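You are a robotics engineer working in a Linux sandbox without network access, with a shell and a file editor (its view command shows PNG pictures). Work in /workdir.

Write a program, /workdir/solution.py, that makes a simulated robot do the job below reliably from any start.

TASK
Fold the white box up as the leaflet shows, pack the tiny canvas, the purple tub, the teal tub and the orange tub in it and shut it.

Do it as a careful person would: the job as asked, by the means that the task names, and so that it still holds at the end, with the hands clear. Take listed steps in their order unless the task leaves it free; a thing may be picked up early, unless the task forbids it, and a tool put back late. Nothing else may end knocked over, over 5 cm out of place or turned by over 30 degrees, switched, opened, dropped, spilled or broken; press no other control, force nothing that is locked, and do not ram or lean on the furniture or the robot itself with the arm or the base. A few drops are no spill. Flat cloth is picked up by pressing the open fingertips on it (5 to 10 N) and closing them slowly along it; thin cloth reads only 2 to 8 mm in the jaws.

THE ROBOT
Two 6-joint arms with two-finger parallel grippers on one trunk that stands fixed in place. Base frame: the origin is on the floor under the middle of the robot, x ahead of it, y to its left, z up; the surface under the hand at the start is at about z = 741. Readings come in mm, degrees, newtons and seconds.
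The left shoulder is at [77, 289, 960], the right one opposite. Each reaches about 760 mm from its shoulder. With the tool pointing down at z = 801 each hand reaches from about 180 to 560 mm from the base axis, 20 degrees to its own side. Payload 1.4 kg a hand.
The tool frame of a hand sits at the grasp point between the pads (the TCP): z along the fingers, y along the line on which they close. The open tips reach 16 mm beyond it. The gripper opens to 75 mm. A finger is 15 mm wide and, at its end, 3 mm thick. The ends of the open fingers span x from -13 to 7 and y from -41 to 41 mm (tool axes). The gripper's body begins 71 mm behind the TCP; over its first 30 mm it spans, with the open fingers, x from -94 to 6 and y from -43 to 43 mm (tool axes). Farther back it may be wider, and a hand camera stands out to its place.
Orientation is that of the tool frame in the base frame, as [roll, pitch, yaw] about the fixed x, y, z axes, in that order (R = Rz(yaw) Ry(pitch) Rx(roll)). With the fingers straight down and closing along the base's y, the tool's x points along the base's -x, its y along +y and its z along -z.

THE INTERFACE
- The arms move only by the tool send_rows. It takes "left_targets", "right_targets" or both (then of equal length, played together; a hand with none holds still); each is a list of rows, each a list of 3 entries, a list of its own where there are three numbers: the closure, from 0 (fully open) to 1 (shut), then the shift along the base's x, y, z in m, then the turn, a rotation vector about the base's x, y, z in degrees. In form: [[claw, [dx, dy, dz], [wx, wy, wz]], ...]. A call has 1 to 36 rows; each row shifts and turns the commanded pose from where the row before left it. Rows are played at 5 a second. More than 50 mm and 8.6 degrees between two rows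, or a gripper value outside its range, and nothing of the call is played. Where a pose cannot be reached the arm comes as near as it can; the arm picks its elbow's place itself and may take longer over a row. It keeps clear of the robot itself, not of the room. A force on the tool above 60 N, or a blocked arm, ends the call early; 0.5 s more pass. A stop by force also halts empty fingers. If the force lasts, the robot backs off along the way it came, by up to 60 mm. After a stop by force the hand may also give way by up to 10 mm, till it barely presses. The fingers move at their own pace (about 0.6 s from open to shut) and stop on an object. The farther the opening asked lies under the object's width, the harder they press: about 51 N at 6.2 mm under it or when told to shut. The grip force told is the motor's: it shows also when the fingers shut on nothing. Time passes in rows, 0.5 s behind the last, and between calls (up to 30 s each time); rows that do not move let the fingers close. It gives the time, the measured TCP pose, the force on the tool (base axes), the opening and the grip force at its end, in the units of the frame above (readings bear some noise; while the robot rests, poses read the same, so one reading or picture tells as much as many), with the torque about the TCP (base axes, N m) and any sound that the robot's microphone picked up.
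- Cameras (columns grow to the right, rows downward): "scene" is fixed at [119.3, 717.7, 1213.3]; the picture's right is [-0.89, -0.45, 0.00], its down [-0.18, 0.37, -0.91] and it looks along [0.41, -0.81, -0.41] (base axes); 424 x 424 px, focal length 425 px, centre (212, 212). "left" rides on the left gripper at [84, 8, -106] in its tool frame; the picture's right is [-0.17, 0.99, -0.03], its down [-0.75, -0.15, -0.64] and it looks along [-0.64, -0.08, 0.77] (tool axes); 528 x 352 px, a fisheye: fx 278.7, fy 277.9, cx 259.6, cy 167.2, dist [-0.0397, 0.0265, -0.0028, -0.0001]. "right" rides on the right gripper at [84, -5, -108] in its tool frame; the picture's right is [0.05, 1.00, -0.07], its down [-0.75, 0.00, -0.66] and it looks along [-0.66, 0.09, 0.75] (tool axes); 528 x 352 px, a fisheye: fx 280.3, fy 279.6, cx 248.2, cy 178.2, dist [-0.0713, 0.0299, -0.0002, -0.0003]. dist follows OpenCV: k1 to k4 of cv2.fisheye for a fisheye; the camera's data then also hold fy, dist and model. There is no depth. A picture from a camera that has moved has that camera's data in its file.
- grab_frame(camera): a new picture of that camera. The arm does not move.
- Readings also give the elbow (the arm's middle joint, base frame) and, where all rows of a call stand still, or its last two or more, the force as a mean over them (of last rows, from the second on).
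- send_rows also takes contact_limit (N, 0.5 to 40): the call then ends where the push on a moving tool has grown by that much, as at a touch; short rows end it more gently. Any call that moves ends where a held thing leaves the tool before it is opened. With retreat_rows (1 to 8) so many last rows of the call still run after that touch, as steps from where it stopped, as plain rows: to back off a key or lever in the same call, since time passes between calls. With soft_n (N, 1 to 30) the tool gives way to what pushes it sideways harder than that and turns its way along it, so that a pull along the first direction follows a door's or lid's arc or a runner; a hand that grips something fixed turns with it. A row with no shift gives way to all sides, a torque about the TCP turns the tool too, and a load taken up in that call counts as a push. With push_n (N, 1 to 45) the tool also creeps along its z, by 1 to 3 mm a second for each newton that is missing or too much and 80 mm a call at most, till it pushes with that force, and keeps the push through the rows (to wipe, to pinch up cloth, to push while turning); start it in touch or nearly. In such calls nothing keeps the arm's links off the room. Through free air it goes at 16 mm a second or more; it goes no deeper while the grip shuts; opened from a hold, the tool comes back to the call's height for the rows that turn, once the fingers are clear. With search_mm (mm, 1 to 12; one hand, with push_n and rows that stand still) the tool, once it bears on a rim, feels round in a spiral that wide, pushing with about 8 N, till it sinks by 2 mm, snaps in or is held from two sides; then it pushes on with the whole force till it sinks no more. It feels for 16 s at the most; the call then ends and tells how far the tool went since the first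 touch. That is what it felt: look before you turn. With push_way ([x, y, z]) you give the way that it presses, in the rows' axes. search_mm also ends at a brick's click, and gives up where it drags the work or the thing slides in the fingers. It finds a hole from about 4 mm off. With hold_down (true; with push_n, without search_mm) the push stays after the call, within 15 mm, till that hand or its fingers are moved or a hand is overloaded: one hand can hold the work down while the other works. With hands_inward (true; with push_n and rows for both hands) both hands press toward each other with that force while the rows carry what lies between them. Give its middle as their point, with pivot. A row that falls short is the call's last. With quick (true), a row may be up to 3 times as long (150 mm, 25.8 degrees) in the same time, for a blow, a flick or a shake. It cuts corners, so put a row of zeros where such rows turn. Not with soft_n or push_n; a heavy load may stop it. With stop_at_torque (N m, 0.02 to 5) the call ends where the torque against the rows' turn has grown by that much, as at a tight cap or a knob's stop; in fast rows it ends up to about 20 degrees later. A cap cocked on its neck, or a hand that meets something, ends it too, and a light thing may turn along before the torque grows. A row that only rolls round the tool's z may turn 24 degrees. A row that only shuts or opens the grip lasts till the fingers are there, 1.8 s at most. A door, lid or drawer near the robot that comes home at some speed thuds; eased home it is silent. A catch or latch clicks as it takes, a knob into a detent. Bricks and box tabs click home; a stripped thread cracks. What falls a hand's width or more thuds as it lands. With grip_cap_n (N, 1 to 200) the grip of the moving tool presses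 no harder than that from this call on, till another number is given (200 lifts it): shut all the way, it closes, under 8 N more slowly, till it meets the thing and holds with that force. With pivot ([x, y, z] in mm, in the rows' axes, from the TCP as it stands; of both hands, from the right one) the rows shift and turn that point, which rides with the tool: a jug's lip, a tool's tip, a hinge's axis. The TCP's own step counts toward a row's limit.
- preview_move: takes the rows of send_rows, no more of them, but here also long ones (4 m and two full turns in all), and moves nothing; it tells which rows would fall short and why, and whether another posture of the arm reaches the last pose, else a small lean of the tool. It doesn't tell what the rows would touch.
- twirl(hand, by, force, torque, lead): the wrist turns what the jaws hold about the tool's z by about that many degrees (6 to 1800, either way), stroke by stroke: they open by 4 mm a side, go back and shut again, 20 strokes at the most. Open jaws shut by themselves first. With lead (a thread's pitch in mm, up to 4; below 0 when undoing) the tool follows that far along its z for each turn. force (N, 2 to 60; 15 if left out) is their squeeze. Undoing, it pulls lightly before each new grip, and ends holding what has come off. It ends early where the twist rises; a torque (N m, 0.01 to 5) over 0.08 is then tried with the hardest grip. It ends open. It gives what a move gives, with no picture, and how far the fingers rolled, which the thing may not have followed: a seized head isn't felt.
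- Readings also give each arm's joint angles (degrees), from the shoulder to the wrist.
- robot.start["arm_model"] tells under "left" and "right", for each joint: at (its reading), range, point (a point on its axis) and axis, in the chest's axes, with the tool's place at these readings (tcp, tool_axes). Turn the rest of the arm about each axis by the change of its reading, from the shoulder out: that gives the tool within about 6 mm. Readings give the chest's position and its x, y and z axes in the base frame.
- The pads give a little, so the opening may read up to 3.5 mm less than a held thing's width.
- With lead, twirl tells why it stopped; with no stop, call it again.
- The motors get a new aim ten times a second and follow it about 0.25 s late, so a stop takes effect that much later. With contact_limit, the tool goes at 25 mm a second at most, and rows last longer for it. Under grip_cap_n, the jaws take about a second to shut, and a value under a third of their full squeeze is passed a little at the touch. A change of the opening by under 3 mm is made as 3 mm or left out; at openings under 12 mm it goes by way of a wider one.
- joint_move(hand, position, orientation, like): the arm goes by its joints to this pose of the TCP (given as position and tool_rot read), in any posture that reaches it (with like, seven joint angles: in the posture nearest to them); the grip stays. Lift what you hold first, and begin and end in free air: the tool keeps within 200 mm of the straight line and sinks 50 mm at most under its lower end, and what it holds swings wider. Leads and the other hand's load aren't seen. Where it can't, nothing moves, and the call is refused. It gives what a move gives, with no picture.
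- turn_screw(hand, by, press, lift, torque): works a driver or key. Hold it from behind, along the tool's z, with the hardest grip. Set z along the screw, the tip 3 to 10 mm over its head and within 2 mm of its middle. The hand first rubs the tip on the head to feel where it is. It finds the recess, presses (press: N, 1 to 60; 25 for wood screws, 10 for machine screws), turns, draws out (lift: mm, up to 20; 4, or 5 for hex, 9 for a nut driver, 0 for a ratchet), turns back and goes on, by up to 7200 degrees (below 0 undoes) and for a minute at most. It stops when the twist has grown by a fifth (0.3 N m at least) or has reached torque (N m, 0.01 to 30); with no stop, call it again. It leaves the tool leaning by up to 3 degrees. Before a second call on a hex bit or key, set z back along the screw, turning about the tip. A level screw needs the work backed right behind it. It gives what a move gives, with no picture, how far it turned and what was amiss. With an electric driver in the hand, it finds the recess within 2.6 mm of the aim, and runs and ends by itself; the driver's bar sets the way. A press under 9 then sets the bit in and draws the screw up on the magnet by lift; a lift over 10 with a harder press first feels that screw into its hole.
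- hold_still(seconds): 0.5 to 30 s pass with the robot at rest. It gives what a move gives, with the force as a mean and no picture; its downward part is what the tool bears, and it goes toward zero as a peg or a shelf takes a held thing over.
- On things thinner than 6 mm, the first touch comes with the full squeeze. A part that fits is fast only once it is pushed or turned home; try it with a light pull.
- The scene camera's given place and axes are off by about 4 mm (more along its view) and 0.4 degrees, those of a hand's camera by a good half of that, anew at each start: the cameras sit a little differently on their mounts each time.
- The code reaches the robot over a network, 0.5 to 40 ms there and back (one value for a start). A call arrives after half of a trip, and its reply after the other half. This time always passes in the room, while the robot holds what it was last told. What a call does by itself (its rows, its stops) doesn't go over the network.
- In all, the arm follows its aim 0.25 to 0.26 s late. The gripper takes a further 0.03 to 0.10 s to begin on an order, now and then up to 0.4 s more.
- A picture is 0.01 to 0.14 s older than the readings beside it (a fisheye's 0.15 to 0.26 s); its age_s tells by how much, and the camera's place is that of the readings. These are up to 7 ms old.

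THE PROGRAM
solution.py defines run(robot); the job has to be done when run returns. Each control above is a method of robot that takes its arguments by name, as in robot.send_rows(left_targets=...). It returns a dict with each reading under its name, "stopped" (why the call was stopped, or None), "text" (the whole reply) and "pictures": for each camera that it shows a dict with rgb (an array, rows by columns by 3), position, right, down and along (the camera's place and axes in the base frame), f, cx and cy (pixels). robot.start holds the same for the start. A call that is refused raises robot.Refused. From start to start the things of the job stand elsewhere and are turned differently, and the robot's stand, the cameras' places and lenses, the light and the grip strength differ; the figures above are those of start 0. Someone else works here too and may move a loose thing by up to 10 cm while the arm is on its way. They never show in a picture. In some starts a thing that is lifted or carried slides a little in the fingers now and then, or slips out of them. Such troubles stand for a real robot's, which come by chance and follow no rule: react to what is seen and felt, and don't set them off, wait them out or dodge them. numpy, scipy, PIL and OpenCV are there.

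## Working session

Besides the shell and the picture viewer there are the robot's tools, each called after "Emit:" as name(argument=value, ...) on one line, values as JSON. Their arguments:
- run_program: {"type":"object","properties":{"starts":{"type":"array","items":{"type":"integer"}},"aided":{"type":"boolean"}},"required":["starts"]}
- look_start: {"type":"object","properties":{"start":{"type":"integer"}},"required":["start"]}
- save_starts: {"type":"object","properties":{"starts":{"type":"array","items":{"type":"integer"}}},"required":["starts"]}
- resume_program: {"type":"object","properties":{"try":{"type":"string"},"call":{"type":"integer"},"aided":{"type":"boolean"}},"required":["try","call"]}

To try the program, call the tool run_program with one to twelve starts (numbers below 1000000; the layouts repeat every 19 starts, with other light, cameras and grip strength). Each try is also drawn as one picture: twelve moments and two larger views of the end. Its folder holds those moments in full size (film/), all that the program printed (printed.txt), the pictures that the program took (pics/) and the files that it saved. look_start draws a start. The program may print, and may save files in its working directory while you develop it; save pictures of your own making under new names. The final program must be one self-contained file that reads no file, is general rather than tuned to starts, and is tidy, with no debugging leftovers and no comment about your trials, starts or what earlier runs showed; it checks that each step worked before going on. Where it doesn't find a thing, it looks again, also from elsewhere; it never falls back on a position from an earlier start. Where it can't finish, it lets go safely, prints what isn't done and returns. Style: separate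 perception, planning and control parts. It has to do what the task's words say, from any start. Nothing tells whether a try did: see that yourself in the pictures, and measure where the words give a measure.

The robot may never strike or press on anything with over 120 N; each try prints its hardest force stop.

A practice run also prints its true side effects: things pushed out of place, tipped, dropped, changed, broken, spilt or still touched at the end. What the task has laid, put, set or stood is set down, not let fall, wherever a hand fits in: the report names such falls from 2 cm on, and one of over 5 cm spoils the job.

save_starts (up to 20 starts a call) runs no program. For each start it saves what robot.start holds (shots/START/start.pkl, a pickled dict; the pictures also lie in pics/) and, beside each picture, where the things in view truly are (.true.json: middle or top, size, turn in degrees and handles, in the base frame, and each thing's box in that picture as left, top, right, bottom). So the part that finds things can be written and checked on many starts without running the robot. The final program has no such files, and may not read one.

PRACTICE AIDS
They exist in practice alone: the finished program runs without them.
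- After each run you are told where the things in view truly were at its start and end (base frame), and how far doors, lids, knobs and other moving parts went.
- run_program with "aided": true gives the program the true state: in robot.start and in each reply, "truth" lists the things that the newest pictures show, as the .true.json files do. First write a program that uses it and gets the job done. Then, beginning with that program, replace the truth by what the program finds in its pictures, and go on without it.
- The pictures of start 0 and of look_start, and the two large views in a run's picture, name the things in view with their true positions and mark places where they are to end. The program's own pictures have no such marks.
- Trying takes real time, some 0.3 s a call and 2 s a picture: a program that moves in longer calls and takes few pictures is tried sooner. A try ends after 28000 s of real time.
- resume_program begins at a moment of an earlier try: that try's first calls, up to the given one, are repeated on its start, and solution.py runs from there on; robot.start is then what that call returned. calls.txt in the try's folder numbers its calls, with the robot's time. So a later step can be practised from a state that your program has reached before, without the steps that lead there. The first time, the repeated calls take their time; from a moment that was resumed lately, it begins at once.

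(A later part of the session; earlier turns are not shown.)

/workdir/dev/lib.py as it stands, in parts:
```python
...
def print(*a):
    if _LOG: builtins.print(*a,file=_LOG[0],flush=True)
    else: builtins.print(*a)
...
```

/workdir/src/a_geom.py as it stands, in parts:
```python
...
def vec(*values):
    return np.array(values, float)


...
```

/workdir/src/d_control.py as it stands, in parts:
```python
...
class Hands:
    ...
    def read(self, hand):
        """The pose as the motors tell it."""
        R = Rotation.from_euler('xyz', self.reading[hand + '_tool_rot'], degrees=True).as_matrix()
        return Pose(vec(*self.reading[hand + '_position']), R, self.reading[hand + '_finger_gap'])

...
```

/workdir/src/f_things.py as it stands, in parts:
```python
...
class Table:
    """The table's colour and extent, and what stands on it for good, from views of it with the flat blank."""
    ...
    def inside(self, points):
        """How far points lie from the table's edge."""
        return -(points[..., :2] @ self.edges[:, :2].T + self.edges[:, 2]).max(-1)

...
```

Emit:
run_program(starts=[0,1,7,15,4], aided=true)

```text
start 0: the program ran to its end; ended at 434 s after 255 calls; force stops 0; side effects: the hand isn't clear of kit box; picture: runs/066_start0/film.png
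truly, at the start (base frame, mm): white box middle [419.0, 14.0, 742.0], turned -178.0 degrees; tiny canvas middle [610.0, 36.0, 750.0], turned 74.0 degrees; white box inside top [419.0, 13.0, 743.0], turned -178.0 degrees; purple tub middle [638.0, -117.0, 756.0], turned -65.0 degrees; teal tub middle [730.0, 181.0, 756.0], turned -159.0 degrees; orange tub middle [679.0, -1.0, 756.0], turned 34.0 degrees; white box right back ear middle [310.0, -94.0, 742.0], turned to 0.0 degrees (shut 90.0, open 0.0); white box right lid wing middle [322.0, -200.0, 742.0], turned to 0.0 degrees (shut 90.0, open 0.0); white box back wall middle [422.0, -92.0, 742.0], turned to -0.0 degrees (shut 90.0, open 0.0); white box right side middle [307.0, 11.0, 742.0], turned to -0.0 degrees (shut 90.0, open 0.0); white box right front ear middle [304.0, 117.0, 742.0], turned to -0.0 degrees (shut 90.0, open 0.0); white box lid middle [424.0, -194.0, 742.0], turned to 0.0 degrees (shut 90.0, open 0.0); white box front wall middle [416.0, 120.0, 742.0], turned to -0.0 degrees (shut 90.0, open 0.0); white box wall top middle [415.0, 148.0, 742.0], turned to -0.0 degrees (shut 90.0, open 0.0); white box inner wall middle [414.0, 176.0, 742.0], turned to -0.0 degrees (shut 90.0, open 0.0); white box left back ear middle [533.0, -88.0, 742.0], turned to 0.0 degrees (shut 90.0, open 0.0)
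truly, at the end (base frame, mm): white box middle [399.0, 61.0, 742.0], turned 179.0 degrees; tiny canvas middle [626.0, -269.0, 750.0], turned 18.0 degrees; white box inside top [399.0, 60.0, 743.0], turned 179.0 degrees; purple tub middle [600.0, -136.0, 756.0], turned -65.0 degrees; teal tub middle [614.0, 189.0, 756.0], turned -160.0 degrees; orange tub middle [575.0, 256.0, 756.0], turned 55.0 degrees; white box right side middle [287.0, 63.0, 742.0], turned to 0.0 degrees (shut 90.0, open 0.0); white box right back ear middle [285.0, -42.0, 742.0], turned to 0.4 degrees (shut 90.0, open 0.0); white box right front ear middle [289.0, 170.0, 743.0], turned to 1.0 degrees (shut 90.0, open 0.0); white box back wall middle [397.0, -44.0, 742.0], turned to 0.0 degrees (shut 90.0, open 0.0); white box front wall middle [401.0, 167.0, 742.0], turned to 0.5 degrees (shut 90.0, open 0.0); white box wall top middle [401.0, 195.0, 743.0], turned to -0.0 degrees (shut 90.0, open 0.0); white box lid middle [395.0, -146.0, 742.0], turned to -0.0 degrees (shut 90.0, open 0.0); white box inner wall middle [402.0, 223.0, 743.0], turned to -0.0 degrees (shut 90.0, open 0.0); white box lid flap middle [394.0, -244.0, 742.0], turned to 0.0 degrees (shut 90.0, open 0.0); white box right lid wing middle [292.0, -148.0, 742.0], turned to 0.0 degrees (shut 90.0, open 0.0)
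truly, parts that move: white box right back ear turns from 90 (shut) to 0 (open) degrees: 0 at the start, 0 to 0.4 on the way, 0.4 at the end; white box right lid wing turns from 90 (shut) to 0 (open) degrees: 0 at the start, 0 to 0 on the way, 0 at the end; white box back wall turns from 90 (shut) to 0 (open) degrees: -0 at the start, -0.8 to -0 on the way, 0 at the end; white box right side turns from 90 (shut) to 0 (open) degrees: -0 at the start, -0 to 0.8 on the way, 0 at the end; white box right front ear turns from 90 (shut) to 0 (open) degrees: -0 at the start, -0 to 1 on the way, 1 at the end; white box lid turns from 90 (shut) to 0 (open) degrees: 0 at the start, 0 to 0.2 on the way, -0 at the end; white box front wall turns from 90 (shut) to 0 (open) degrees: -0 at the start, -0 to 0.7 on the way, 0.5 at the end; white box wall top turns from 90 (shut) to 0 (open) degrees: -0 at the start, -0 to -0 on the way, -0 at the end

start 1: the program ran to its end; ended at 1147 s after 728 calls; force stops 0; side effects: none; picture: runs/066_start1/film.png
truly, at the start (base frame, mm): white box middle [263.0, 86.0, 751.0], turned -176.0 degrees; tiny canvas middle [532.0, -3.0, 758.0], turned -102.0 degrees; white box inside top [263.0, 84.0, 752.0], turned -176.0 degrees; purple tub middle [451.0, 254.0, 764.0], turned -33.0 degrees; teal tub middle [555.0, -86.0, 764.0], turned -154.0 degrees; orange tub middle [428.0, 118.0, 764.0], turned 31.0 degrees; white box inner wall middle [250.0, 247.0, 751.0], turned to -0.0 degrees (shut 90.0, open 0.0); white box lid middle [279.0, -122.0, 751.0], turned to 0.0 degrees (shut 90.0, open 0.0); white box wall top middle [253.0, 219.0, 751.0], turned to -0.0 degrees (shut 90.0, open 0.0); white box left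 lid wing middle [382.0, -117.0, 751.0], turned to 0.0 degrees (shut 90.0, open 0.0); white box left front ear middle [366.0, 200.0, 751.0], turned to -0.0 degrees (shut 90.0, open 0.0); white box front wall middle [255.0, 191.0, 751.0], turned to -0.0 degrees (shut 90.0, open 0.0); white box back wall middle [271.0, -20.0, 751.0], turned to -0.0 degrees (shut 90.0, open 0.0); white box left back ear middle [382.0, -11.0, 751.0], turned to 0.0 degrees (shut 90.0, open 0.0); white box lid flap middle [286.0, -219.0, 751.0], turned to 0.0 degrees (shut 90.0, open 0.0); white box right lid wing middle [176.0, -133.0, 751.0], turned to 0.0 degrees (shut 90.0, open 0.0)
truly, at the end (base frame, mm): tiny canvas middle [381.0, 85.0, 760.0], turned 178.0 degrees; orange tub middle [310.0, 85.0, 766.0], turned 19.0 degrees; white box wall top middle [358.0, 197.0, 803.0], turned to 84.9 degrees (shut 90.0, open 0.0); white box front wall middle [358.0, 200.0, 777.0], turned to 89.5 degrees (shut 90.0, open 0.0); white box inner wall middle [358.0, 194.0, 778.0], turned to 94.3 degrees (shut 90.0, open 0.0); white box left side middle [442.0, 117.0, 777.0], turned to 89.8 degrees (shut 90.0, open 0.0); white box right side middle [269.0, 122.0, 777.0], turned to 89.5 degrees (shut 90.0, open 0.0); white box left back ear middle [411.0, 40.0, 777.0], turned to 88.1 degrees (shut 90.0, open 0.0); white box right back ear middle [295.0, 44.0, 777.0], turned to 89.0 degrees (shut 90.0, open 0.0); white box back wall middle [352.0, 23.0, 770.0], turned to 47.5 degrees (shut 90.0, open 0.0); white box left lid wing middle [437.0, 20.0, 870.0], turned to 85.0 degrees (shut 90.0, open 0.0); white box right lid wing middle [270.0, 25.0, 870.0], turned to 89.5 degrees (shut 90.0, open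 0.0); white box lid middle [352.0, 2.0, 865.0], turned to 40.4 degrees (shut 90.0, open 0.0); white box lid flap middle [352.0, 20.0, 950.0], turned to 68.6 degrees (shut 90.0, open 0.0); leaflet middle [700.0, 72.0, 883.0], turned -78.0 degrees; square post middle [429.0, -706.0, 760.0], turned 101.0 degrees
truly, parts that move: white box inner wall turns from 90 (shut) to 0 (open) degrees: -0 at the start, -0 to 134 on the way, 94.3 at the end; white box lid turns from 90 (shut) to 0 (open) degrees: 0 at the start, -52.6 to 71.7 on the way, 40.4 at the end; white box wall top turns from 90 (shut) to 0 (open) degrees: -0 at the start, -0 to 89.5 on the way, 84.9 at the end; white box left lid wing turns from 90 (shut) to 0 (open) degrees: 0 at the start, 0 to 152.7 on the way, 85 at the end; white box left front ear turns from 90 (shut) to 0 (open) degrees: -0 at the start, -27.4 to 151.8 on the way, 89.6 at the end; white box front wall turns from 90 (shut) to 0 (open) degrees: -0 at the start, -0.1 to 90.5 on the way, 89.5 at the end; white box back wall turns from 90 (shut) to 0 (open) degrees: -0 at the start, -1.6 to 90.6 on the way, 47.5 at the end; white box left back ear turns from 90 (shut) to 0 (open) degrees: 0 at the start, -27.6 to 150.7 on the way, 88.1 at the end

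start 7: the program ran to its end; ended at 802 s after 487 calls; force stops 0; side effects: none; picture: runs/066_start7/film.png
truly, at the start (base frame, mm): white box middle [257.0, -149.0, 743.0], turned 143.0 degrees; tiny canvas middle [497.0, -185.0, 751.0], turned 129.0 degrees; white box inside top [257.0, -150.0, 744.0], turned 143.0 degrees; purple tub middle [473.0, 0.0, 756.0], turned -131.0 degrees; teal tub middle [590.0, 111.0, 756.0], turned -110.0 degrees; orange tub middle [528.0, 29.0, 756.0], turned -56.0 degrees; white box inner wall middle [355.0, -20.0, 743.0], turned to -0.0 degrees (shut 90.0, open 0.0); white box right front ear middle [233.0, 3.0, 743.0], turned to -0.0 degrees (shut 90.0, open 0.0); white box wall top middle [338.0, -42.0, 743.0], turned to -0.0 degrees (shut 90.0, open 0.0); white box left side middle [347.0, -217.0, 743.0], turned to -0.0 degrees (shut 90.0, open 0.0); white box front wall middle [321.0, -65.0, 743.0], turned to -0.0 degrees (shut 90.0, open 0.0); white box left back ear middle [283.0, -300.0, 743.0], turned to 0.0 degrees (shut 90.0, open 0.0); white box back wall middle [194.0, -234.0, 743.0], turned to -0.0 degrees (shut 90.0, open 0.0); white box left front ear middle [411.0, -132.0, 743.0], turned to -0.0 degrees (shut 90.0, open 0.0); white box right side middle [168.0, -82.0, 743.0], turned to -0.0 degrees (shut 90.0, open 0.0); white box left lid wing middle [212.0, -380.0, 743.0], turned to 0.0 degrees (shut 90.0, open 0.0)
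truly, at the end (base frame, mm): white box middle [388.0, 61.0, 743.0], turned 176.0 degrees; tiny canvas middle [450.0, -387.0, 751.0], turned 167.0 degrees; white box inside top [388.0, 60.0, 744.0], turned 176.0 degrees; purple tub middle [558.0, 228.0, 756.0], turned -104.0 degrees; teal tub middle [590.0, 111.0, 756.0], turned -110.0 degrees; orange tub middle [337.0, -397.0, 756.0], turned -110.0 degrees; white box left lid wing middle [477.0, -157.0, 743.0], turned to 0.2 degrees (shut 90.0, open 0.0); white box lid middle [375.0, -146.0, 743.0], turned to 0.0 degrees (shut 90.0, open 0.0); white box lid flap middle [370.0, -233.0, 762.0], turned to 60.3 degrees (shut 90.0, open 0.0); white box left back ear middle [442.0, -21.0, 769.0], turned to 87.9 degrees (shut 90.0, open 0.0); white box wall top middle [393.0, 138.0, 795.0], turned to 86.1 degrees (shut 90.0, open 0.0); white box back wall middle [381.0, -45.0, 743.0], turned to -0.0 degrees (shut 90.0, open 0.0); white box inner wall middle [393.0, 135.0, 770.0], turned to 93.1 degrees (shut 90.0, open 0.0); white box front wall middle [393.0, 141.0, 769.0], turned to 89.5 degrees (shut 90.0, open 0.0); white box right front ear middle [336.0, 142.0, 769.0], turned to 89.6 degrees (shut 90.0, open 0.0); white box right side middle [302.0, 66.0, 769.0], turned to 89.8 degrees (shut 90.0, open 0.0)
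truly, parts that move: white box inner wall turns from 90 (shut) to 0 (open) degrees: -0 at the start, -0 to 128.5 on the way, 93.1 at the end; white box right front ear turns from 90 (shut) to 0 (open) degrees: -0 at the start, -32.4 to 157.7 on the way, 89.6 at the end; white box wall top turns from 90 (shut) to 0 (open) degrees: -0 at the start, -0 to 87.8 on the way, 86.1 at the end; white box left side turns from 90 (shut) to 0 (open) degrees: -0 at the start, -0 to 156 on the way, 89.1 at the end; white box front wall turns from 90 (shut) to 0 (open) degrees: -0 at the start, -6 to 90.5 on the way, 89.5 at the end; white box left back ear turns from 90 (shut) to 0 (open) degrees: 0 at the start, -40.5 to 157 on the way, 87.9 at the end; white box back wall turns from 90 (shut) to 0 (open) degrees: -0 at the start, -2.7 to 1.5 on the way, -0 at the end; white box left front ear turns from 90 (shut) to 0 (open) degrees: -0 at the start, -39.9 to 150.5 on the way, 89.6 at the end

start 15: the program ran to its end; ended at 1151 s after 715 calls; force stops 0; side effects: none; picture: runs/066_start15/film.png
truly, at the start (base frame, mm): white box middle [472.0, 23.0, 744.0], turned 175.0 degrees; tiny canvas middle [656.0, 30.0, 752.0], turned -28.0 degrees; white box inside top [472.0, 22.0, 745.0], turned 175.0 degrees; purple tub middle [658.0, -52.0, 758.0], turned 112.0 degrees; teal tub middle [659.0, -138.0, 758.0], turned -110.0 degrees; orange tub middle [662.0, 207.0, 758.0], turned -11.0 degrees; white box right front ear middle [370.0, 138.0, 744.0], turned to -0.0 degrees (shut 90.0, open 0.0); white box right back ear middle [352.0, -73.0, 744.0], turned to 0.0 degrees (shut 90.0, open 0.0); white box right lid wing middle [352.0, -179.0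, 744.0], turned to 0.0 degrees (shut 90.0, open 0.0); white box right side middle [360.0, 32.0, 744.0], turned to -0.0 degrees (shut 90.0, open 0.0); white box lid middle [455.0, -184.0, 744.0], turned to 0.0 degrees (shut 90.0, open 0.0); white box back wall middle [463.0, -83.0, 744.0], turned to -0.0 degrees (shut 90.0, open 0.0); white box front wall middle [481.0, 128.0, 744.0], turned to -0.0 degrees (shut 90.0, open 0.0); white box wall top middle [483.0, 156.0, 744.0], turned to -0.0 degrees (shut 90.0, open 0.0); white box inner wall middle [486.0, 184.0, 744.0], turned to -0.0 degrees (shut 90.0, open 0.0); white box lid flap middle [447.0, -282.0, 744.0], turned to 0.0 degrees (shut 90.0, open 0.0)
truly, at the end (base frame, mm): white box middle [383.0, 163.0, 744.0], turned -177.0 degrees; tiny canvas middle [408.0, 131.0, 754.0], turned 3.0 degrees; white box inside top [383.0, 162.0, 745.0], turned -177.0 degrees; purple tub middle [413.0, 189.0, 760.0], turned 140.0 degrees; teal tub middle [350.0, 188.0, 760.0], turned -68.0 degrees; orange tub middle [338.0, 126.0, 760.0], turned 33.0 degrees; white box wall top middle [379.0, 241.0, 796.0], turned to 86.0 degrees (shut 90.0, open 0.0); white box inner wall middle [379.0, 238.0, 771.0], turned to 93.2 degrees (shut 90.0, open 0.0); white box front wall middle [379.0, 243.0, 770.0], turned to 89.5 degrees (shut 90.0, open 0.0); white box left side middle [469.0, 168.0, 770.0], turned to 89.6 degrees (shut 90.0, open 0.0); white box right side middle [296.0, 159.0, 770.0], turned to 89.2 degrees (shut 90.0, open 0.0); white box left back ear middle [445.0, 88.0, 770.0], turned to 87.3 degrees (shut 90.0, open 0.0); white box right back ear middle [328.0, 83.0, 770.0], turned to 89.0 degrees (shut 90.0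, open 0.0); white box back wall middle [387.0, 67.0, 764.0], turned to 48.3 degrees (shut 90.0, open 0.0); white box lid middle [388.0, 49.0, 859.0], turned to 41.1 degrees (shut 90.0, open 0.0); white box left lid wing middle [469.0, 73.0, 863.0], turned to 92.8 degrees (shut 90.0, open 0.0)
truly, parts that move: white box right front ear turns from 90 (shut) to 0 (open) degrees: -0 at the start, -24.9 to 157.3 on the way, 89.6 at the end; white box right back ear turns from 90 (shut) to 0 (open) degrees: 0 at the start, -25 to 163.8 on the way, 89 at the end; white box right lid wing turns from 90 (shut) to 0 (open) degrees: 0 at the start, 0 to 153.4 on the way, 85.5 at the end; white box right side turns from 90 (shut) to 0 (open) degrees: -0 at the start, -0 to 153.5 on the way, 89.2 at the end; white box lid turns from 90 (shut) to 0 (open) degrees: 0 at the start, -50.4 to 72.1 on the way, 41.1 at the end; white box back wall turns from 90 (shut) to 0 (open) degrees: -0 at the start, -3.5 to 90.5 on the way, 48.3 at the end; white box front wall turns from 90 (shut) to 0 (open) degrees: -0 at the start, -0.2 to 90.5 on the way, 89.5 at the end; white box wall top turns from 90 (shut) to 0 (open) degrees: -0 at the start, -0 to 89.7 on the way, 86 at the end

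start 4: the program ran to its end; ended at 1054 s after 640 calls; force stops 0; side effects: none; picture: runs/066_start4/film.png
truly, at the start (base frame, mm): white box middle [393.0, 187.0, 742.0], turned -146.0 degrees; tiny canvas middle [573.0, -70.0, 751.0], turned -168.0 degrees; white box inside top [393.0, 186.0, 743.0], turned -146.0 degrees; purple tub middle [585.0, 173.0, 756.0], turned -88.0 degrees; teal tub middle [567.0, -187.0, 755.0], turned 27.0 degrees; orange tub middle [576.0, 95.0, 757.0], turned 100.0 degrees; white box right side middle [300.0, 124.0, 742.0], turned to -0.0 degrees (shut 90.0, open 0.0); white box front wall middle [333.0, 274.0, 742.0], turned to -0.0 degrees (shut 90.0, open 0.0); white box right front ear middle [240.0, 212.0, 742.0], turned to -0.0 degrees (shut 90.0, open 0.0); white box back wall middle [452.0, 100.0, 742.0], turned to -0.0 degrees (shut 90.0, open 0.0); white box wall top middle [317.0, 298.0, 742.0], turned to -0.0 degrees (shut 90.0, open 0.0); white box right back ear middle [360.0, 37.0, 742.0], turned to 0.0 degrees (shut 90.0, open 0.0); white box inner wall middle [301.0, 321.0, 742.0], turned to -0.0 degrees (shut 90.0, open 0.0); white box left side middle [485.0, 250.0, 742.0], turned to -0.0 degrees (shut 90.0, open 0.0); white box left front ear middle [425.0, 338.0, 742.0], turned to 0.0 degrees (shut 90.0, open 0.0); white box left back ear middle [544.0, 163.0, 742.0], turned to -0.0 degrees (shut 90.0, open 0.0)
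truly, at the end (base frame, mm): white box middle [375.0, 104.0, 742.0], turned 176.0 degrees; tiny canvas middle [396.0, 71.0, 751.0], turned 176.0 degrees; purple tub middle [408.0, 135.0, 757.0], turned -134.0 degrees; teal tub middle [344.0, 137.0, 757.0], turned 70.0 degrees; orange tub middle [326.0, 78.0, 757.0], turned 100.0 degrees; white box wall top middle [380.0, 181.0, 794.0], turned to 84.6 degrees (shut 90.0, open 0.0); white box front wall middle [380.0, 183.0, 768.0], turned to 89.5 degrees (shut 90.0, open 0.0); white box inner wall middle [380.0, 178.0, 768.0], turned to 94.6 degrees (shut 90.0, open 0.0); white box left side middle [461.0, 98.0, 768.0], turned to 89.0 degrees (shut 90.0, open 0.0); white box right side middle [289.0, 110.0, 768.0], turned to 90.3 degrees (shut 90.0, open 0.0); white box right back ear middle [311.0, 31.0, 767.0], turned to 90.6 degrees (shut 90.0, open 0.0); white box left back ear middle [428.0, 21.0, 768.0], turned to 86.8 degrees (shut 90.0, open 0.0); white box back wall middle [368.0, 7.0, 761.0], turned to 48.7 degrees (shut 90.0, open 0.0); white box left lid wing middle [451.0, 10.0, 859.0], turned to 89.6 degrees (shut 90.0, open 0.0); white box right lid wing middle [286.0, 21.0, 859.0], turned to 89.9 degrees (shut 90.0, open 0.0); white box lid middle [367.0, -5.0, 857.0], turned to 45.1 degrees (shut 90.0, open 0.0)
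truly, parts that move: white box right side turns from 90 (shut) to 0 (open) degrees: -0 at the start, -0 to 153.7 on the way, 90.3 at the end; white box front wall turns from 90 (shut) to 0 (open) degrees: -0 at the start, -0.1 to 90.5 on the way, 89.5 at the end; white box right front ear turns from 90 (shut) to 0 (open) degrees: -0 at the start, -31.3 to 158 on the way, 89.6 at the end; white box back wall turns from 90 (shut) to 0 (open) degrees: -0 at the start, -0.7 to 90.6 on the way, 48.7 at the end; white box wall top turns from 90 (shut) to 0 (open) degrees: -0 at the start, -0 to 89.2 on the way, 84.6 at the end; white box right back ear turns from 90 (shut) to 0 (open) degrees: 0 at the start, -32 to 165.9 on the way, 90.6 at the end; white box inner wall turns from 90 (shut) to 0 (open) degrees: -0 at the start, -0 to 128 on the way, 94.6 at the end; white box left side turns from 90 (shut) to 0 (open) degrees: -0 at the start, -0 to 154.4 on the way, 89 at the end
```

```bash
cd /workdir/dev; ./P | grep -v ^make_room
```

```text
== 0
fold_first_side #110|* fs l -45 24 56|s29 418,15/2|s32 fs=12|s35 407,14/4 fs=36 
draw_box #137|draw r fs 395,65 lean 20,20,20 room26|s38 400,64/1 fs=47 
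fold_sides #177|* ns l 0 24 44|s53|s56 ns=1|s59 ns=0|s62 ns=0|s65 ns=0|s68 ns=0|s71 ns=0|s74 399,62/-1 ns=0|s77 ns=0 
ERR #252 k77 Trouble('the near side does not stay folded') fold_sides:1711 _cr2:1984 crease:1666
== 1
fold_first_side #99|* fs l 0 0 40|s29 269,83/4|s32 fs=8|s35 fs=21|s38 fs=38 
draw_box #130|draw l fs 370,65 lean 0,0,0 room33|s41 367,60/3 fs=49 
fold_sides #171|* ns l 0 12 44|s56|s59 ns=10|s62 387,62/3 ns=28|s65 ns=39|s68 ns=75|* fs l -45 0 56|s71|s74 fs=71|s77|draw l ns 370,65 lean 0,0,11 room41|s80 370,66/-1 ns=75|s83|@136|@138|@139|@142|@143|@145|@147|@152|@154|@154|@156|s86 fs=92 ffe=-11 fbe=-12|@143|@145|@147|@149|@149|@150|@151|@151|s89 ns=91 nfe=-10 nbe=-10 
fold_back_ears #293|s92|s95 360,70/-5 fbe=85|s98 353,72/-10 fbe=88|s101 352,67/-10 nbe=90 
fold_front_ears #341|s104|draw l fs 370,65 lean 0,0,0 room95|s107 373,68/-0 fs=90|s110|* top l -35 0 52|s113|s116 inner=14|s119 ffe=85|s122 nfe=87 
fold_front #409|s125|s128|#440 ['heard: click, click']|s131 front=90 
fold_lid_flaps #448|s134|* flap r 0 0 52|s137|s140 372,72/-1 flap=11|s143 369,92/-0 front=90 flap=31|s146 front=90 flap=55|* nw r -16 0 40|s149 front=90|s152 front=90 nw=14|s155 front=90 nw=40|s158 363,90/-0 front=90 nw=90|* fw r 16 0 56|s161 front=90|s164 front=90 fw=4|s167 358,89/1 fw=22|s170 348,92/-1 front=90 fw=80|s173 front=90 fw=80|s176 front=90 fw=85 
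raise_back #556|s179|draw l fs 370,65 lean 0,0,0 room104|s182 371,68/-0 fs=90|s185|s188 367,70/0 back=33 lid=-2 
pack #605|s191|tiny r24 600,-220>393,41 c2 off -1,-2,0|purp r24 480,-361>399,102 c2 off -3,-2,0|teal r0 528,-292>335,102 c0 off 0,0,0|oran r24 612,-329>323,42 c2 off -5,1,0
shut #684|s202 363,74/-2|s205 362,81/-2 back=90 lid=44 flap=51|s208 362,116/-2 back=48 lid=40 flap=69 
ERR #725 k208 Trouble('the lid does not stay shut') shut:1879
== 4
fold_first_side #114|* fs l -45 0 56|s33 396,184/34|s36 fs=18|s39 fs=44 
draw_box #137|draw l fs 380,65 lean 0,0,0 room50|s42 394,61/2 fs=48 
fold_sides #176|* ns l 0 24 44|s57|s60 ns=16|s63 ns=32|s66 ns=41|s69 ns=74|* fs l -45 12 56|s72|s75 fs=72|s78|@144|@148|@150|@151|s81 fs=90 ffe=-15 fbe=-16|@148|@149|@151|@152|s84 ns=90 nfe=-14 nbe=-14 
fold_back_ears #266|s87|s90 389,61/-1 fbe=86|s93 384,60/-3 nbe=91 
fold_front_ears #299|s96|* top l -35 0 48|s99|s102 inner=16|s105 ffe=85|s108 nfe=88 
fold_front #347|s111|s114|#381 ['heard: click, click']|s117 front=90 
fold_lid_flaps #391|s120|* flap r 0 0 52|s123|catch9|s126 flap=19|s129 flap=56|* nw r -16 12 48|s132|s135 nw=18|s138 nw=45|s141 380,62/-3 nw=92|* fw r 16 0 56|s144|s147 fw=19|s150 376,64/-4 fw=45|s153 fw=90 
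raise_back #486|s156|s159 back=32 lid=-2 
pack #517|s162|tiny r0 540,-340>398,35 c0 off -2,-2,0|purp l24 599,210>409,95 c2 off 0,2,0|teal r0 577,-245>345,100 c0 off 1,-1,0|oran r0 443,-395>328,41 c0 off -2,-1,0
shut #596|s173|s176 376,73/-4 back=90 lid=45 flap=54 fbe=91|s179 377,101/-4 back=49 lid=45 flap=66 
ERR #637 k179 Trouble('the lid does not stay shut') shut:1879
== 7
fold_first_side #82|* fs r -45 0 28|s26 266,-152/-37|s29 fs=18 
draw_box #97|draw r fs 380,65 lean 25,20,20 room21|s32 391,61/-1 fs=44 
fold_sides #136|* ns l 0 24 48|s47|s50 ns=18|s53 395,61/-2 ns=35|s56 401,61/-3 ns=74|* fs l 0 24 56|s59|s62 fs=74|s65|draw l fs 380,65 lean 0,0,11 room26|s68 381,65/-0 fs=74|s71|@143|@147|@148|@151|@153|s74 fs=91 ffe=-17 fbe=-17|@146|@148|@150|@152|s77 ns=90 nfe=-14 nbe=-14 
fold_back_ears #243|s80|s83 387,60/-0 fbe=88|s86 nbe=90 
fold_front_ears #278|s89|* top l -35 0 52|s92|s95 inner=15|s98 ffe=84|s101 nfe=88 
fold_front #329|s104|s107|#363 ['heard: click, click']|s110 383,60/1 front=90 
fold_lid_flaps #373|s113|* flap r 0 0 48|s116|s119 flap=19|s122 flap=52|s125 flap=46|s128 flap=61|* nw r -16 24 40|s131|s134 nw=18|s137 nw=40|s140 379,60/1 nw=89|* fw r 16 0 56|s143 
ERR #484 k143 Trouble('the edge of the far wing could not be caught') fold_lid_flaps:1811 _cr2:1984 crease:1655 _ca:1989 catch:1638
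== 15
fold_first_side #139|* ns r -45 24 32|s35 479,24/-5|s38 ns=14|s41 483,25/-5 ns=25 
draw_box #162|draw r ns 395,65 lean 23,0,32 room19|s44 410,63/-1 ns=42 
fold_sides #203|* ns l -45 24 40|s59|s62 ns=75|* fs l -45 12 56|s65|s68 fs=19|s71 396,62/1 fs=36|s74 fs=78|s77|@142|@144|@146|@147|@149|@150|@152|s80 fs=89 ffe=-6 fbe=-6|@144|@145|@147|@148|@148|@150|@150|@151|@152|s83 ns=91 nfe=-10 nbe=-10 
fold_back_ears #294|s86|s89 391,60/-3 fbe=86|s92 nbe=90 
fold_front_ears #329|s95 387,55/-1|* top l -35 0 52|s98|s101 387,60/-1 inner=15|s104 382,57/2 ffe=82|s107 nfe=87 
fold_front #377|s110 377,59/2|draw l fs 395,65 lean 0,0,0 room45|s113 396,64/1 fs=89|s116|s119|#429 ['heard: click, click']|s122 392,66/1 front=90 
fold_lid_flaps #437|s125|* flap r 0 0 48|s128|s131 flap=19|s134 389,83/0 flap=46|s137 flap=40|s140 flap=56|* nw r -16 0 36|s143|s146 nw=19|s149 nw=35|s152 386,83/-2 nw=86|* fw r 16 0 56|s155|s158 fw=19|s161 374,90/-4 fw=35|s164 379,92/-5 fw=93 
raise_back #544|s167 nfe=90|draw l fs 395,65 lean 0,0,0 room45|s170 397,67/0 fs=90|s173|s176 393,69/0 back=30 lid=-2 
pack #592|s179|tiny r12 456,-388>420,39 c1 off -1,-1,0|purp r24 555,-342>426,100 c2 off -1,-2,0|teal r24 626,-283>362,100 c2 off 333,-411,-2|teal r36 698,-305>362,100 c4 off 0,-1,0|oran l24 612,234>350,39 c2 off -2,-2,0
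shut #673|s191|s194 394,77/1 back=90 lid=44 flap=55|s197 388,164/3 back=48 lid=41 flap=55
ERR #712 k197 Trouble('the lid does not stay shut') shut:1879
```

```bash
cd /workdir/dev; ./tr 66 4 601 632; ./tr 66 0 180 193;  ./tr 66 7 455 484
```

```text
#601 approach l -34,84,39 28,84,39 g60.0/60 f0 F0,2,1 
#602 settle l -31,85,39 31,85,39 g60.0/60 f0 F-1,0,1 
#603 travel r 0,-295,58 g0.0/0 f39 F0,-1,2 
#604 reach_under_lid r 0,-234,57 g0.0/0 f39 F1,-3,0 
#605 push_along r 0,-190,134 g0.0/0 f38 F-1,0,-1 
#606 push_along r -1,-133,164 g0.0/0 f39 F0,0,0 
#607 push_along r 0,-63,172 g0.0/0 f38 F-2,-1,0 
#608 push_along r -0,0,144 g0.0/0 f38 F-1,-1,0 
#609 push_along r -0,-93,172 g0.0/0 f38 F2,0,0 
#610 push_along r -0,-192,134 g0.0/0 f38 F1,0,0 
#611 push_along r -0,-200,76 g0.0/0 f39 F0,0,1 
#612 push_along r -0,-187,29 -0,-159,61 g39.9/40 f0 F-1,-1,1 
#613 push_along r 0,-153,48 0,-109,92 g60.0/60 f0 F0,0,0 
#614 push_along r -0,-109,51 -0,-65,95 g60.0/60 f0 F-1,-2,1 
#615 push_along r -1,-86,40 -1,-41,85 g59.7/60 f0 F0,-11,8 
#616 shut l -33,123,42 29,123,43 g60.0/60 f0 F-2,0,0 
#620 shut l -33,53,137 29,53,137 g60.0/60 f0 F0,1,0 
#621 approach l -34,48,134 28,48,134 g60.0/60 f0 F-1,2,-1 
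#622 settle l -33,48,133 29,47,132 g60.0/60 f0 F-2,2,0 
#623 settle l -33,48,133 29,48,132 g60.0/60 f0 F-2,1,1 
#624 settle l -31,48,134 32,48,133 g60.0/60 f0 F-1,1,0 
#625 push_along r 0,-73,45 0,-27,79 g54.0/54 f0 F0,-3,2 
#625 push_along l -27,68,91 35,68,91 g60.0/60 f0 F-1,1,0 
#626 push_along r 0,-71,44 -0,-22,74 g54.0/54 f0 F-3,-4,5 
#626 push_along l -27,74,74 35,74,74 g60.0/60 f0 F-1,3,1 
#627 push_along r 0,-73,41 -0,-22,67 g54.0/54 f0 F0,-4,7 
#627 push_along l -27,83,51 35,83,51 g60.0/60 f0 F0,7,4 
#628 shut l -32,113,66 30,113,66 g60.0/60 f0 F1,0,-1 
#629 push_along r -0,-67,44 -0,-14,67 g54.3/54 f1 F-1,-4,12 
#630 push_along r -2,-67,42 -2,-14,63 g54.6/53 f2 F1,-5,22 
#631 shut r -2,-70,41 -2,-16,62 g54.3/53 f2 F0,-5,23 
#632 shut r -3,-85,37 -3,-11,63 g75.0/75 f0 F1,-6,24 
#183 approach l -150,-7,9 -79,-7,11 g67.8/68 f0 F0,0,0 
#184 land l -150,-3,-0 -79,-4,2 g67.8/68 f0 F-2,-2,15 
#185 catch l -144,-2,-0 -81,-4,2 g60.2/44 f23 F-4,-2,19 
#186 crease l -113,-6,40 -80,-6,3 g47.0/49 f0 F-2,1,20 
#187 crease l -148,-5,19 -75,-5,15 g70.1/70 f0 F0,-1,-2 
#191 approach l -150,-6,9 -79,-6,10 g67.2/68 f0 F1,0,0 
#192 land l -149,-2,0 -79,-3,1 g66.9/68 f0 F-4,0,19 
#193 catch l -144,-2,0 -80,-3,1 g61.1/44 f24 F-5,-1,20 
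#455 settle r 140,-225,5 76,-224,7 g61.0/61 f0 F0,0,1 
#456 land r 135,-228,-0 72,-227,1 g60.8/61 f0 F0,1,28 
#457 catch r 124,-227,0 77,-227,2 g43.5/37 f20 F-1,0,29 
#458 lift_off r 122,-228,13 81,-227,15 g37.5/37 f0 F0,0,-1 
#459 approach r 142,-223,7 77,-223,10 g61.5/61 f0 F-3,0,0 
#460 settle r 140,-224,4 76,-223,7 g61.5/61 f0 F0,0,2 
#461 land r 137,-228,-0 73,-227,4 g60.8/61 f0 F-7,1,29 
#462 catch r 124,-228,-0 84,-227,1 g37.4/37 f1 F-1,0,29 
#463 lift_off r 124,-227,11 84,-226,13 g37.2/37 f0 F2,1,0 
#464 approach r 140,-223,9 76,-223,10 g61.3/61 f0 F2,2,0 
#465 settle r 140,-224,4 76,-224,6 g61.3/61 f0 F-3,-1,0 
#466 settle r 140,-223,5 76,-223,6 g61.3/61 f0 F-1,-1,0 
#467 land r 138,-227,0 74,-226,2 g61.0/61 f0 F-4,-1,29 
#468 catch r 123,-227,0 77,-226,2 g42.4/37 f21 F-1,0,28 
#469 lift_off r 122,-225,12 81,-225,14 g37.4/37 f0 F0,0,-1 
#470 approach r 142,-223,7 78,-223,10 g61.5/61 f0 F-4,-2,0 
#471 settle r 140,-224,4 75,-223,7 g61.5/61 f0 F3,1,2 
#472 land r 136,-228,-0 72,-228,3 g60.6/61 f0 F-7,-1,30 
#473 catch r 123,-228,-0 83,-227,2 g37.8/37 f1 F-1,0,29 
#474 lift_off r 125,-227,11 84,-227,13 g37.7/37 f0 F1,0,-1 
#475 approach r 140,-223,6 76,-223,8 g61.6/61 f0 F2,0,0 
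#476 land r 138,-228,-0 74,-227,2 g61.0/61 f0 F-4,0,29 
#477 catch r 123,-227,-0 77,-227,1 g43.5/37 f20 F-2,0,29 
#478 lift_off r 122,-227,11 82,-226,13 g37.4/37 f0 F2,0,-1 
#479 approach r 143,-223,6 78,-223,9 g61.5/61 f0 F-1,-1,1 
#480 settle r 140,-225,4 76,-225,7 g61.5/61 f0 F2,0,0 
#481 settle r 140,-223,5 76,-223,8 g61.5/61 f0 F1,0,0 
#482 land r 138,-227,0 74,-226,3 g60.9/61 f0 F-4,-1,29 
#483 catch r 124,-226,0 81,-226,2 g39.5/37 f10 F-1,0,29 
#484 lift_off r 124,-226,13 84,-226,15 g37.5/37 f0 F-4,-1,1 
```

```bash
cd /workdir/dev; cat ../src/f_things.py; ./py <<'E'
import zlib,base64
for d in sorted(glob.glob('/workdir/runs/06[456]*')):
    try: D=pickle.loads(zlib.decompress(base64.b64decode(open(d+'/state_make_room.txt').read().split()[1])))
    except Exception as e: continue
    T=Table.__new__(Table); T.__dict__=D['table']
    print(d[14:],[round(200-float(T.inside(vec(200,y,741)))) for y in (-145,65,150)],D['work'][0][0])
E
```

```text
# ==================================================================== perception: table and things

CANVAS = 'tiny canvas'
LID_TINTS = {'purple tub': vec(0.8, 0.9), 'teal tub': vec(-1.1, 0.05), 'orange tub': vec(0.7, -1.0)}
THINGS = [CANVAS, *LID_TINTS]
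SIZES = {CANVAS: vec(71, 50, 17), **dict.fromkeys(LID_TINTS, vec(43, 43, 30))}
Place = namedtuple('Place', 'p yaw')  # the middle of a thing's foot, and the azimuth of its length


def foot_outline(name, place):
    """Points round a thing's foot, for the largest of its kind."""
    ring = np.c_[cos(np.arange(0, 360, 15)), sin(np.arange(0, 360, 15)), np.zeros(24)]
    if name == CANVAS:
        ring /= abs(ring).max(1, keepdims=True)
    return place.p + ring * SIZES[name] * 0.54 @ rot_z(place.yaw).T


class Table:
    """The table's colour and extent, and what stands on it for good, from views of it with the flat blank."""

    def __init__(self, views, blank):
        self.level, under = blank.origin[2], footprint(blank)
        maps = [(view.name, *from_above(view, self.level)) for view in views]
        self.card, self.wood = ({camera: np.median(np.vstack([colours[seen & part] for name, colours, seen in maps if name == camera]), 0)
                                 for camera in {view.name for view in views}}
                                for part in (distance_to(~under) > 8, abs(distance_to(under) - 24) < 16))
        count = sum(seen for _, _, seen in maps)
        share = sum(seen & self.is_wood(name, colours) for name, colours, seen in maps) / (count + 0.1)
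        labels, _ = ndimage.label(ndimage.binary_opening((share > 0.72) & (distance_to(under) > 6), np.ones((5, 5))))
        self.edges = ConvexHull(GROUND[np.isin(labels, labels[(distance_to(under) < 16) & (labels > 0)])]).equations
        covered = (share < 0.3) & (count > 1) & (self.inside(GROUND - [150, 0]) > 30) & (distance_to(under) > 20)
        self.taken = ndimage.binary_dilation(ndimage.binary_opening(covered, np.ones((22, 30))), iterations=8, mask=covered)
        self.bare = (distance_to((share > 0.6) | under) < 40) & (self.inside(GROUND) > 0)
        foot = ground_at(self.level)[self.taken & ~ndimage.binary_erosion(self.taken, border_value=1)][::3]
        self.walls = np.vstack([foot + vec(0.3, 0, 1) * height for height in range(0, 280, 25)])  # the leaflet leans back

    def is_wood(self, camera, colours):
        wood, card = self.wood[camera], self.card[camera]
        light = colours.sum(-1) / wood.sum()
        return (norm(tint(colours) - tint(wood)) < 0.45 * norm(tint(wood) - tint(card)) + 0.02) & (light > 0.35) & (light < 1.8)

    def inside(self, points):
        """How far points lie from the table's edge."""
        return -(points[..., :2] @ self.edges[:, :2].T + self.edges[:, 2]).max(-1)

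    def likeness(self, name, camera, colours, cell):
        """From 0 to 1, how much colours look like the top of a thing rather than like wood or card."""
        tints, wood = tint(colours) - tint(self.card[camera]), tint(self.wood[camera]) - tint(self.card[camera])
        light = colours.max(-1) / (cv2.blur(colours.max(-1), (int(100 / cell),) * 2) + 10)
        lit = np.clip((light - (0.6 if name in (CANVAS, 'orange tub') else 0.2)) * 5, 0, 1)
        if name == CANVAS:
            return np.clip(1.3 - norm(tints) / norm(wood), 0, 1) * lit
        lid = LID_TINTS[name]
        part = np.minimum(*((tints - other) @ (lid - other) / norm(lid - other) ** 2 for other in (wood, 0 * wood)))
        return np.clip(part * 2.5 - 0.5, 0, 1) * lit


def find_thing(name, views, table, box):
    """Looks all over the table for a thing. Gives its place, or None."""
    rough, _ = match_thing(name, views, table, box)
    place, score = match_thing(name, views, table, box, rough.p, 12)
    return place if score > 0.5 else None


def match_thing(name, views, table, box, near=None, span=35):
    """The place that looks most like a thing's top, near a point or anywhere, and how much it does (about 0 to 1)."""
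    cell = 3.0 if near is None else 1.0
    low, high = (vec(150, -640), vec(850, 520)) if near is None else (near[:2] - span - 45, near[:2] + span + 45)
    plane = np.stack(np.meshgrid(*(np.arange(a, b, cell) for a, b in zip(low, high)), table.level + SIZES[name][2], indexing='ij'), -1)[:, :, 0]
    plane[..., 2] -= 5 * (name != CANVAS)  # a tub's wall shows some of its colour too
    likeness, slopes, weights = 0, 0, 1e-6
    for view in views:
        colours, coarse = sample(view.smooth, view.project(plane)), plane[1::3, 1::3]
        seen = view.sees(coarse)
        seen[seen] = ~box.hides(coarse[seen], view.p)
        sharpness = (view.p[2] - table.level) / 300 * (300 / norm(plane - view.p)) ** 2
        weight = ndimage.minimum_filter(cv2.resize(seen.astype(np.uint8), plane.shape[1::-1]), 3) * sharpness
        slope = np.dstack(np.gradient(cv2.GaussianBlur(np.log(colours[..., 2] + 30), (0, 0), 1), cell))
        slopes = slopes + weight[..., None] * slope / (norm(slope)[..., None] + 0.015)
        likeness, weights = likeness + weight * table.likeness(name, view.name, colours, cell), weights + weight
    likeness, slopes = likeness / (weights + 0.03), slopes / (weights[..., None] + 0.03)
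    if name == CANVAS:
        score, index, yaw = best_rectangle(likeness, slopes, SIZES[name][:2] / cell, 2.5 * cell)
    else:
        match = cv2.GaussianBlur(likeness, (0, 0), 11 / cell) - cv2.GaussianBlur(likeness, (0, 0), 30 / cell)
        score, index, yaw = match.max() / 0.6, np.unravel_index(match.argmax(), match.shape), 0.0
    return Place(vec(*plane[index][:2], table.level), yaw), score


def best_rectangle(likeness, slopes, size, step):
    """The score, cell and azimuth of the rectangle that is brighter than its surroundings along all four edges."""
    best, reach = (-1.0,), int(size[0] * 0.7)
    filled, slopes = cv2.blur(likeness, (int(size[1] * 0.7),) * 2), slopes.astype(np.float32)
    offsets = np.dstack(np.mgrid[-reach:reach + 1, -reach:reach + 1])
    for yaw, scale in product(np.arange(0, 180, step), (0.92, 0.97, 1.02, 1.07)):
        edges = []
        for k in range(4):
            out, along = rot_z(yaw + 90 * k)[:2, :2].T
            line = np.clip(1.2 - abs(offsets @ out - size[k % 2] * scale / 2), 0, 1) * (abs(offsets @ along) < size[1 - k % 2] * 0.42)
            edges.append(cv2.filter2D(slopes @ np.float32(-out), -1, line / line.sum(), borderType=cv2.BORDER_CONSTANT))
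        match = filled * (0.5 * np.mean(edges, 0) + np.min(edges, 0))
        best = max(best, (match.max(), np.unravel_index(match.argmax(), match.shape), yaw))
    return best


class World:
    """What is known of the table and the things on it."""

    def __init__(self):
        self.box, self.table, self.things = None, None, {}

    @property
    def level(self):
        return self.box.origin[2]

    def obstacles(self, without=None):
        points = self.box.points([name for name in NAMES if not carries(without, name)])
        things = [foot_outline(name, place) + Z * SIZES[name][2] for name, place in self.things.items() if name != without]
        return np.vstack([points[points[:, 2] > self.level + 8][::2], *things, *([self.table.walls] if self.table else [])])
064_start0 [228, 258, 270] 395.0
064_start11 [215, 204, 199] 380.0
064_start2 [263, 248, 241] 385.0
064_start4 [232, 207, 196] 380.0
065_start1 [172, 161, 156] 370.0
065_start15 [239, 275, 289] 395.0
065_start2 [263, 248, 242] 385.0
065_start7 [155, 156, 167] 380.0
065_start9 [284, 270, 264] 395.0
066_start0 [228, 258, 270] 395.0
066_start1 [172, 160, 156] 370.0
066_start15 [239, 275, 289] 395.0
066_start4 [232, 206, 196] 380.0
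066_start7 [155, 156, 165] 380.0
```

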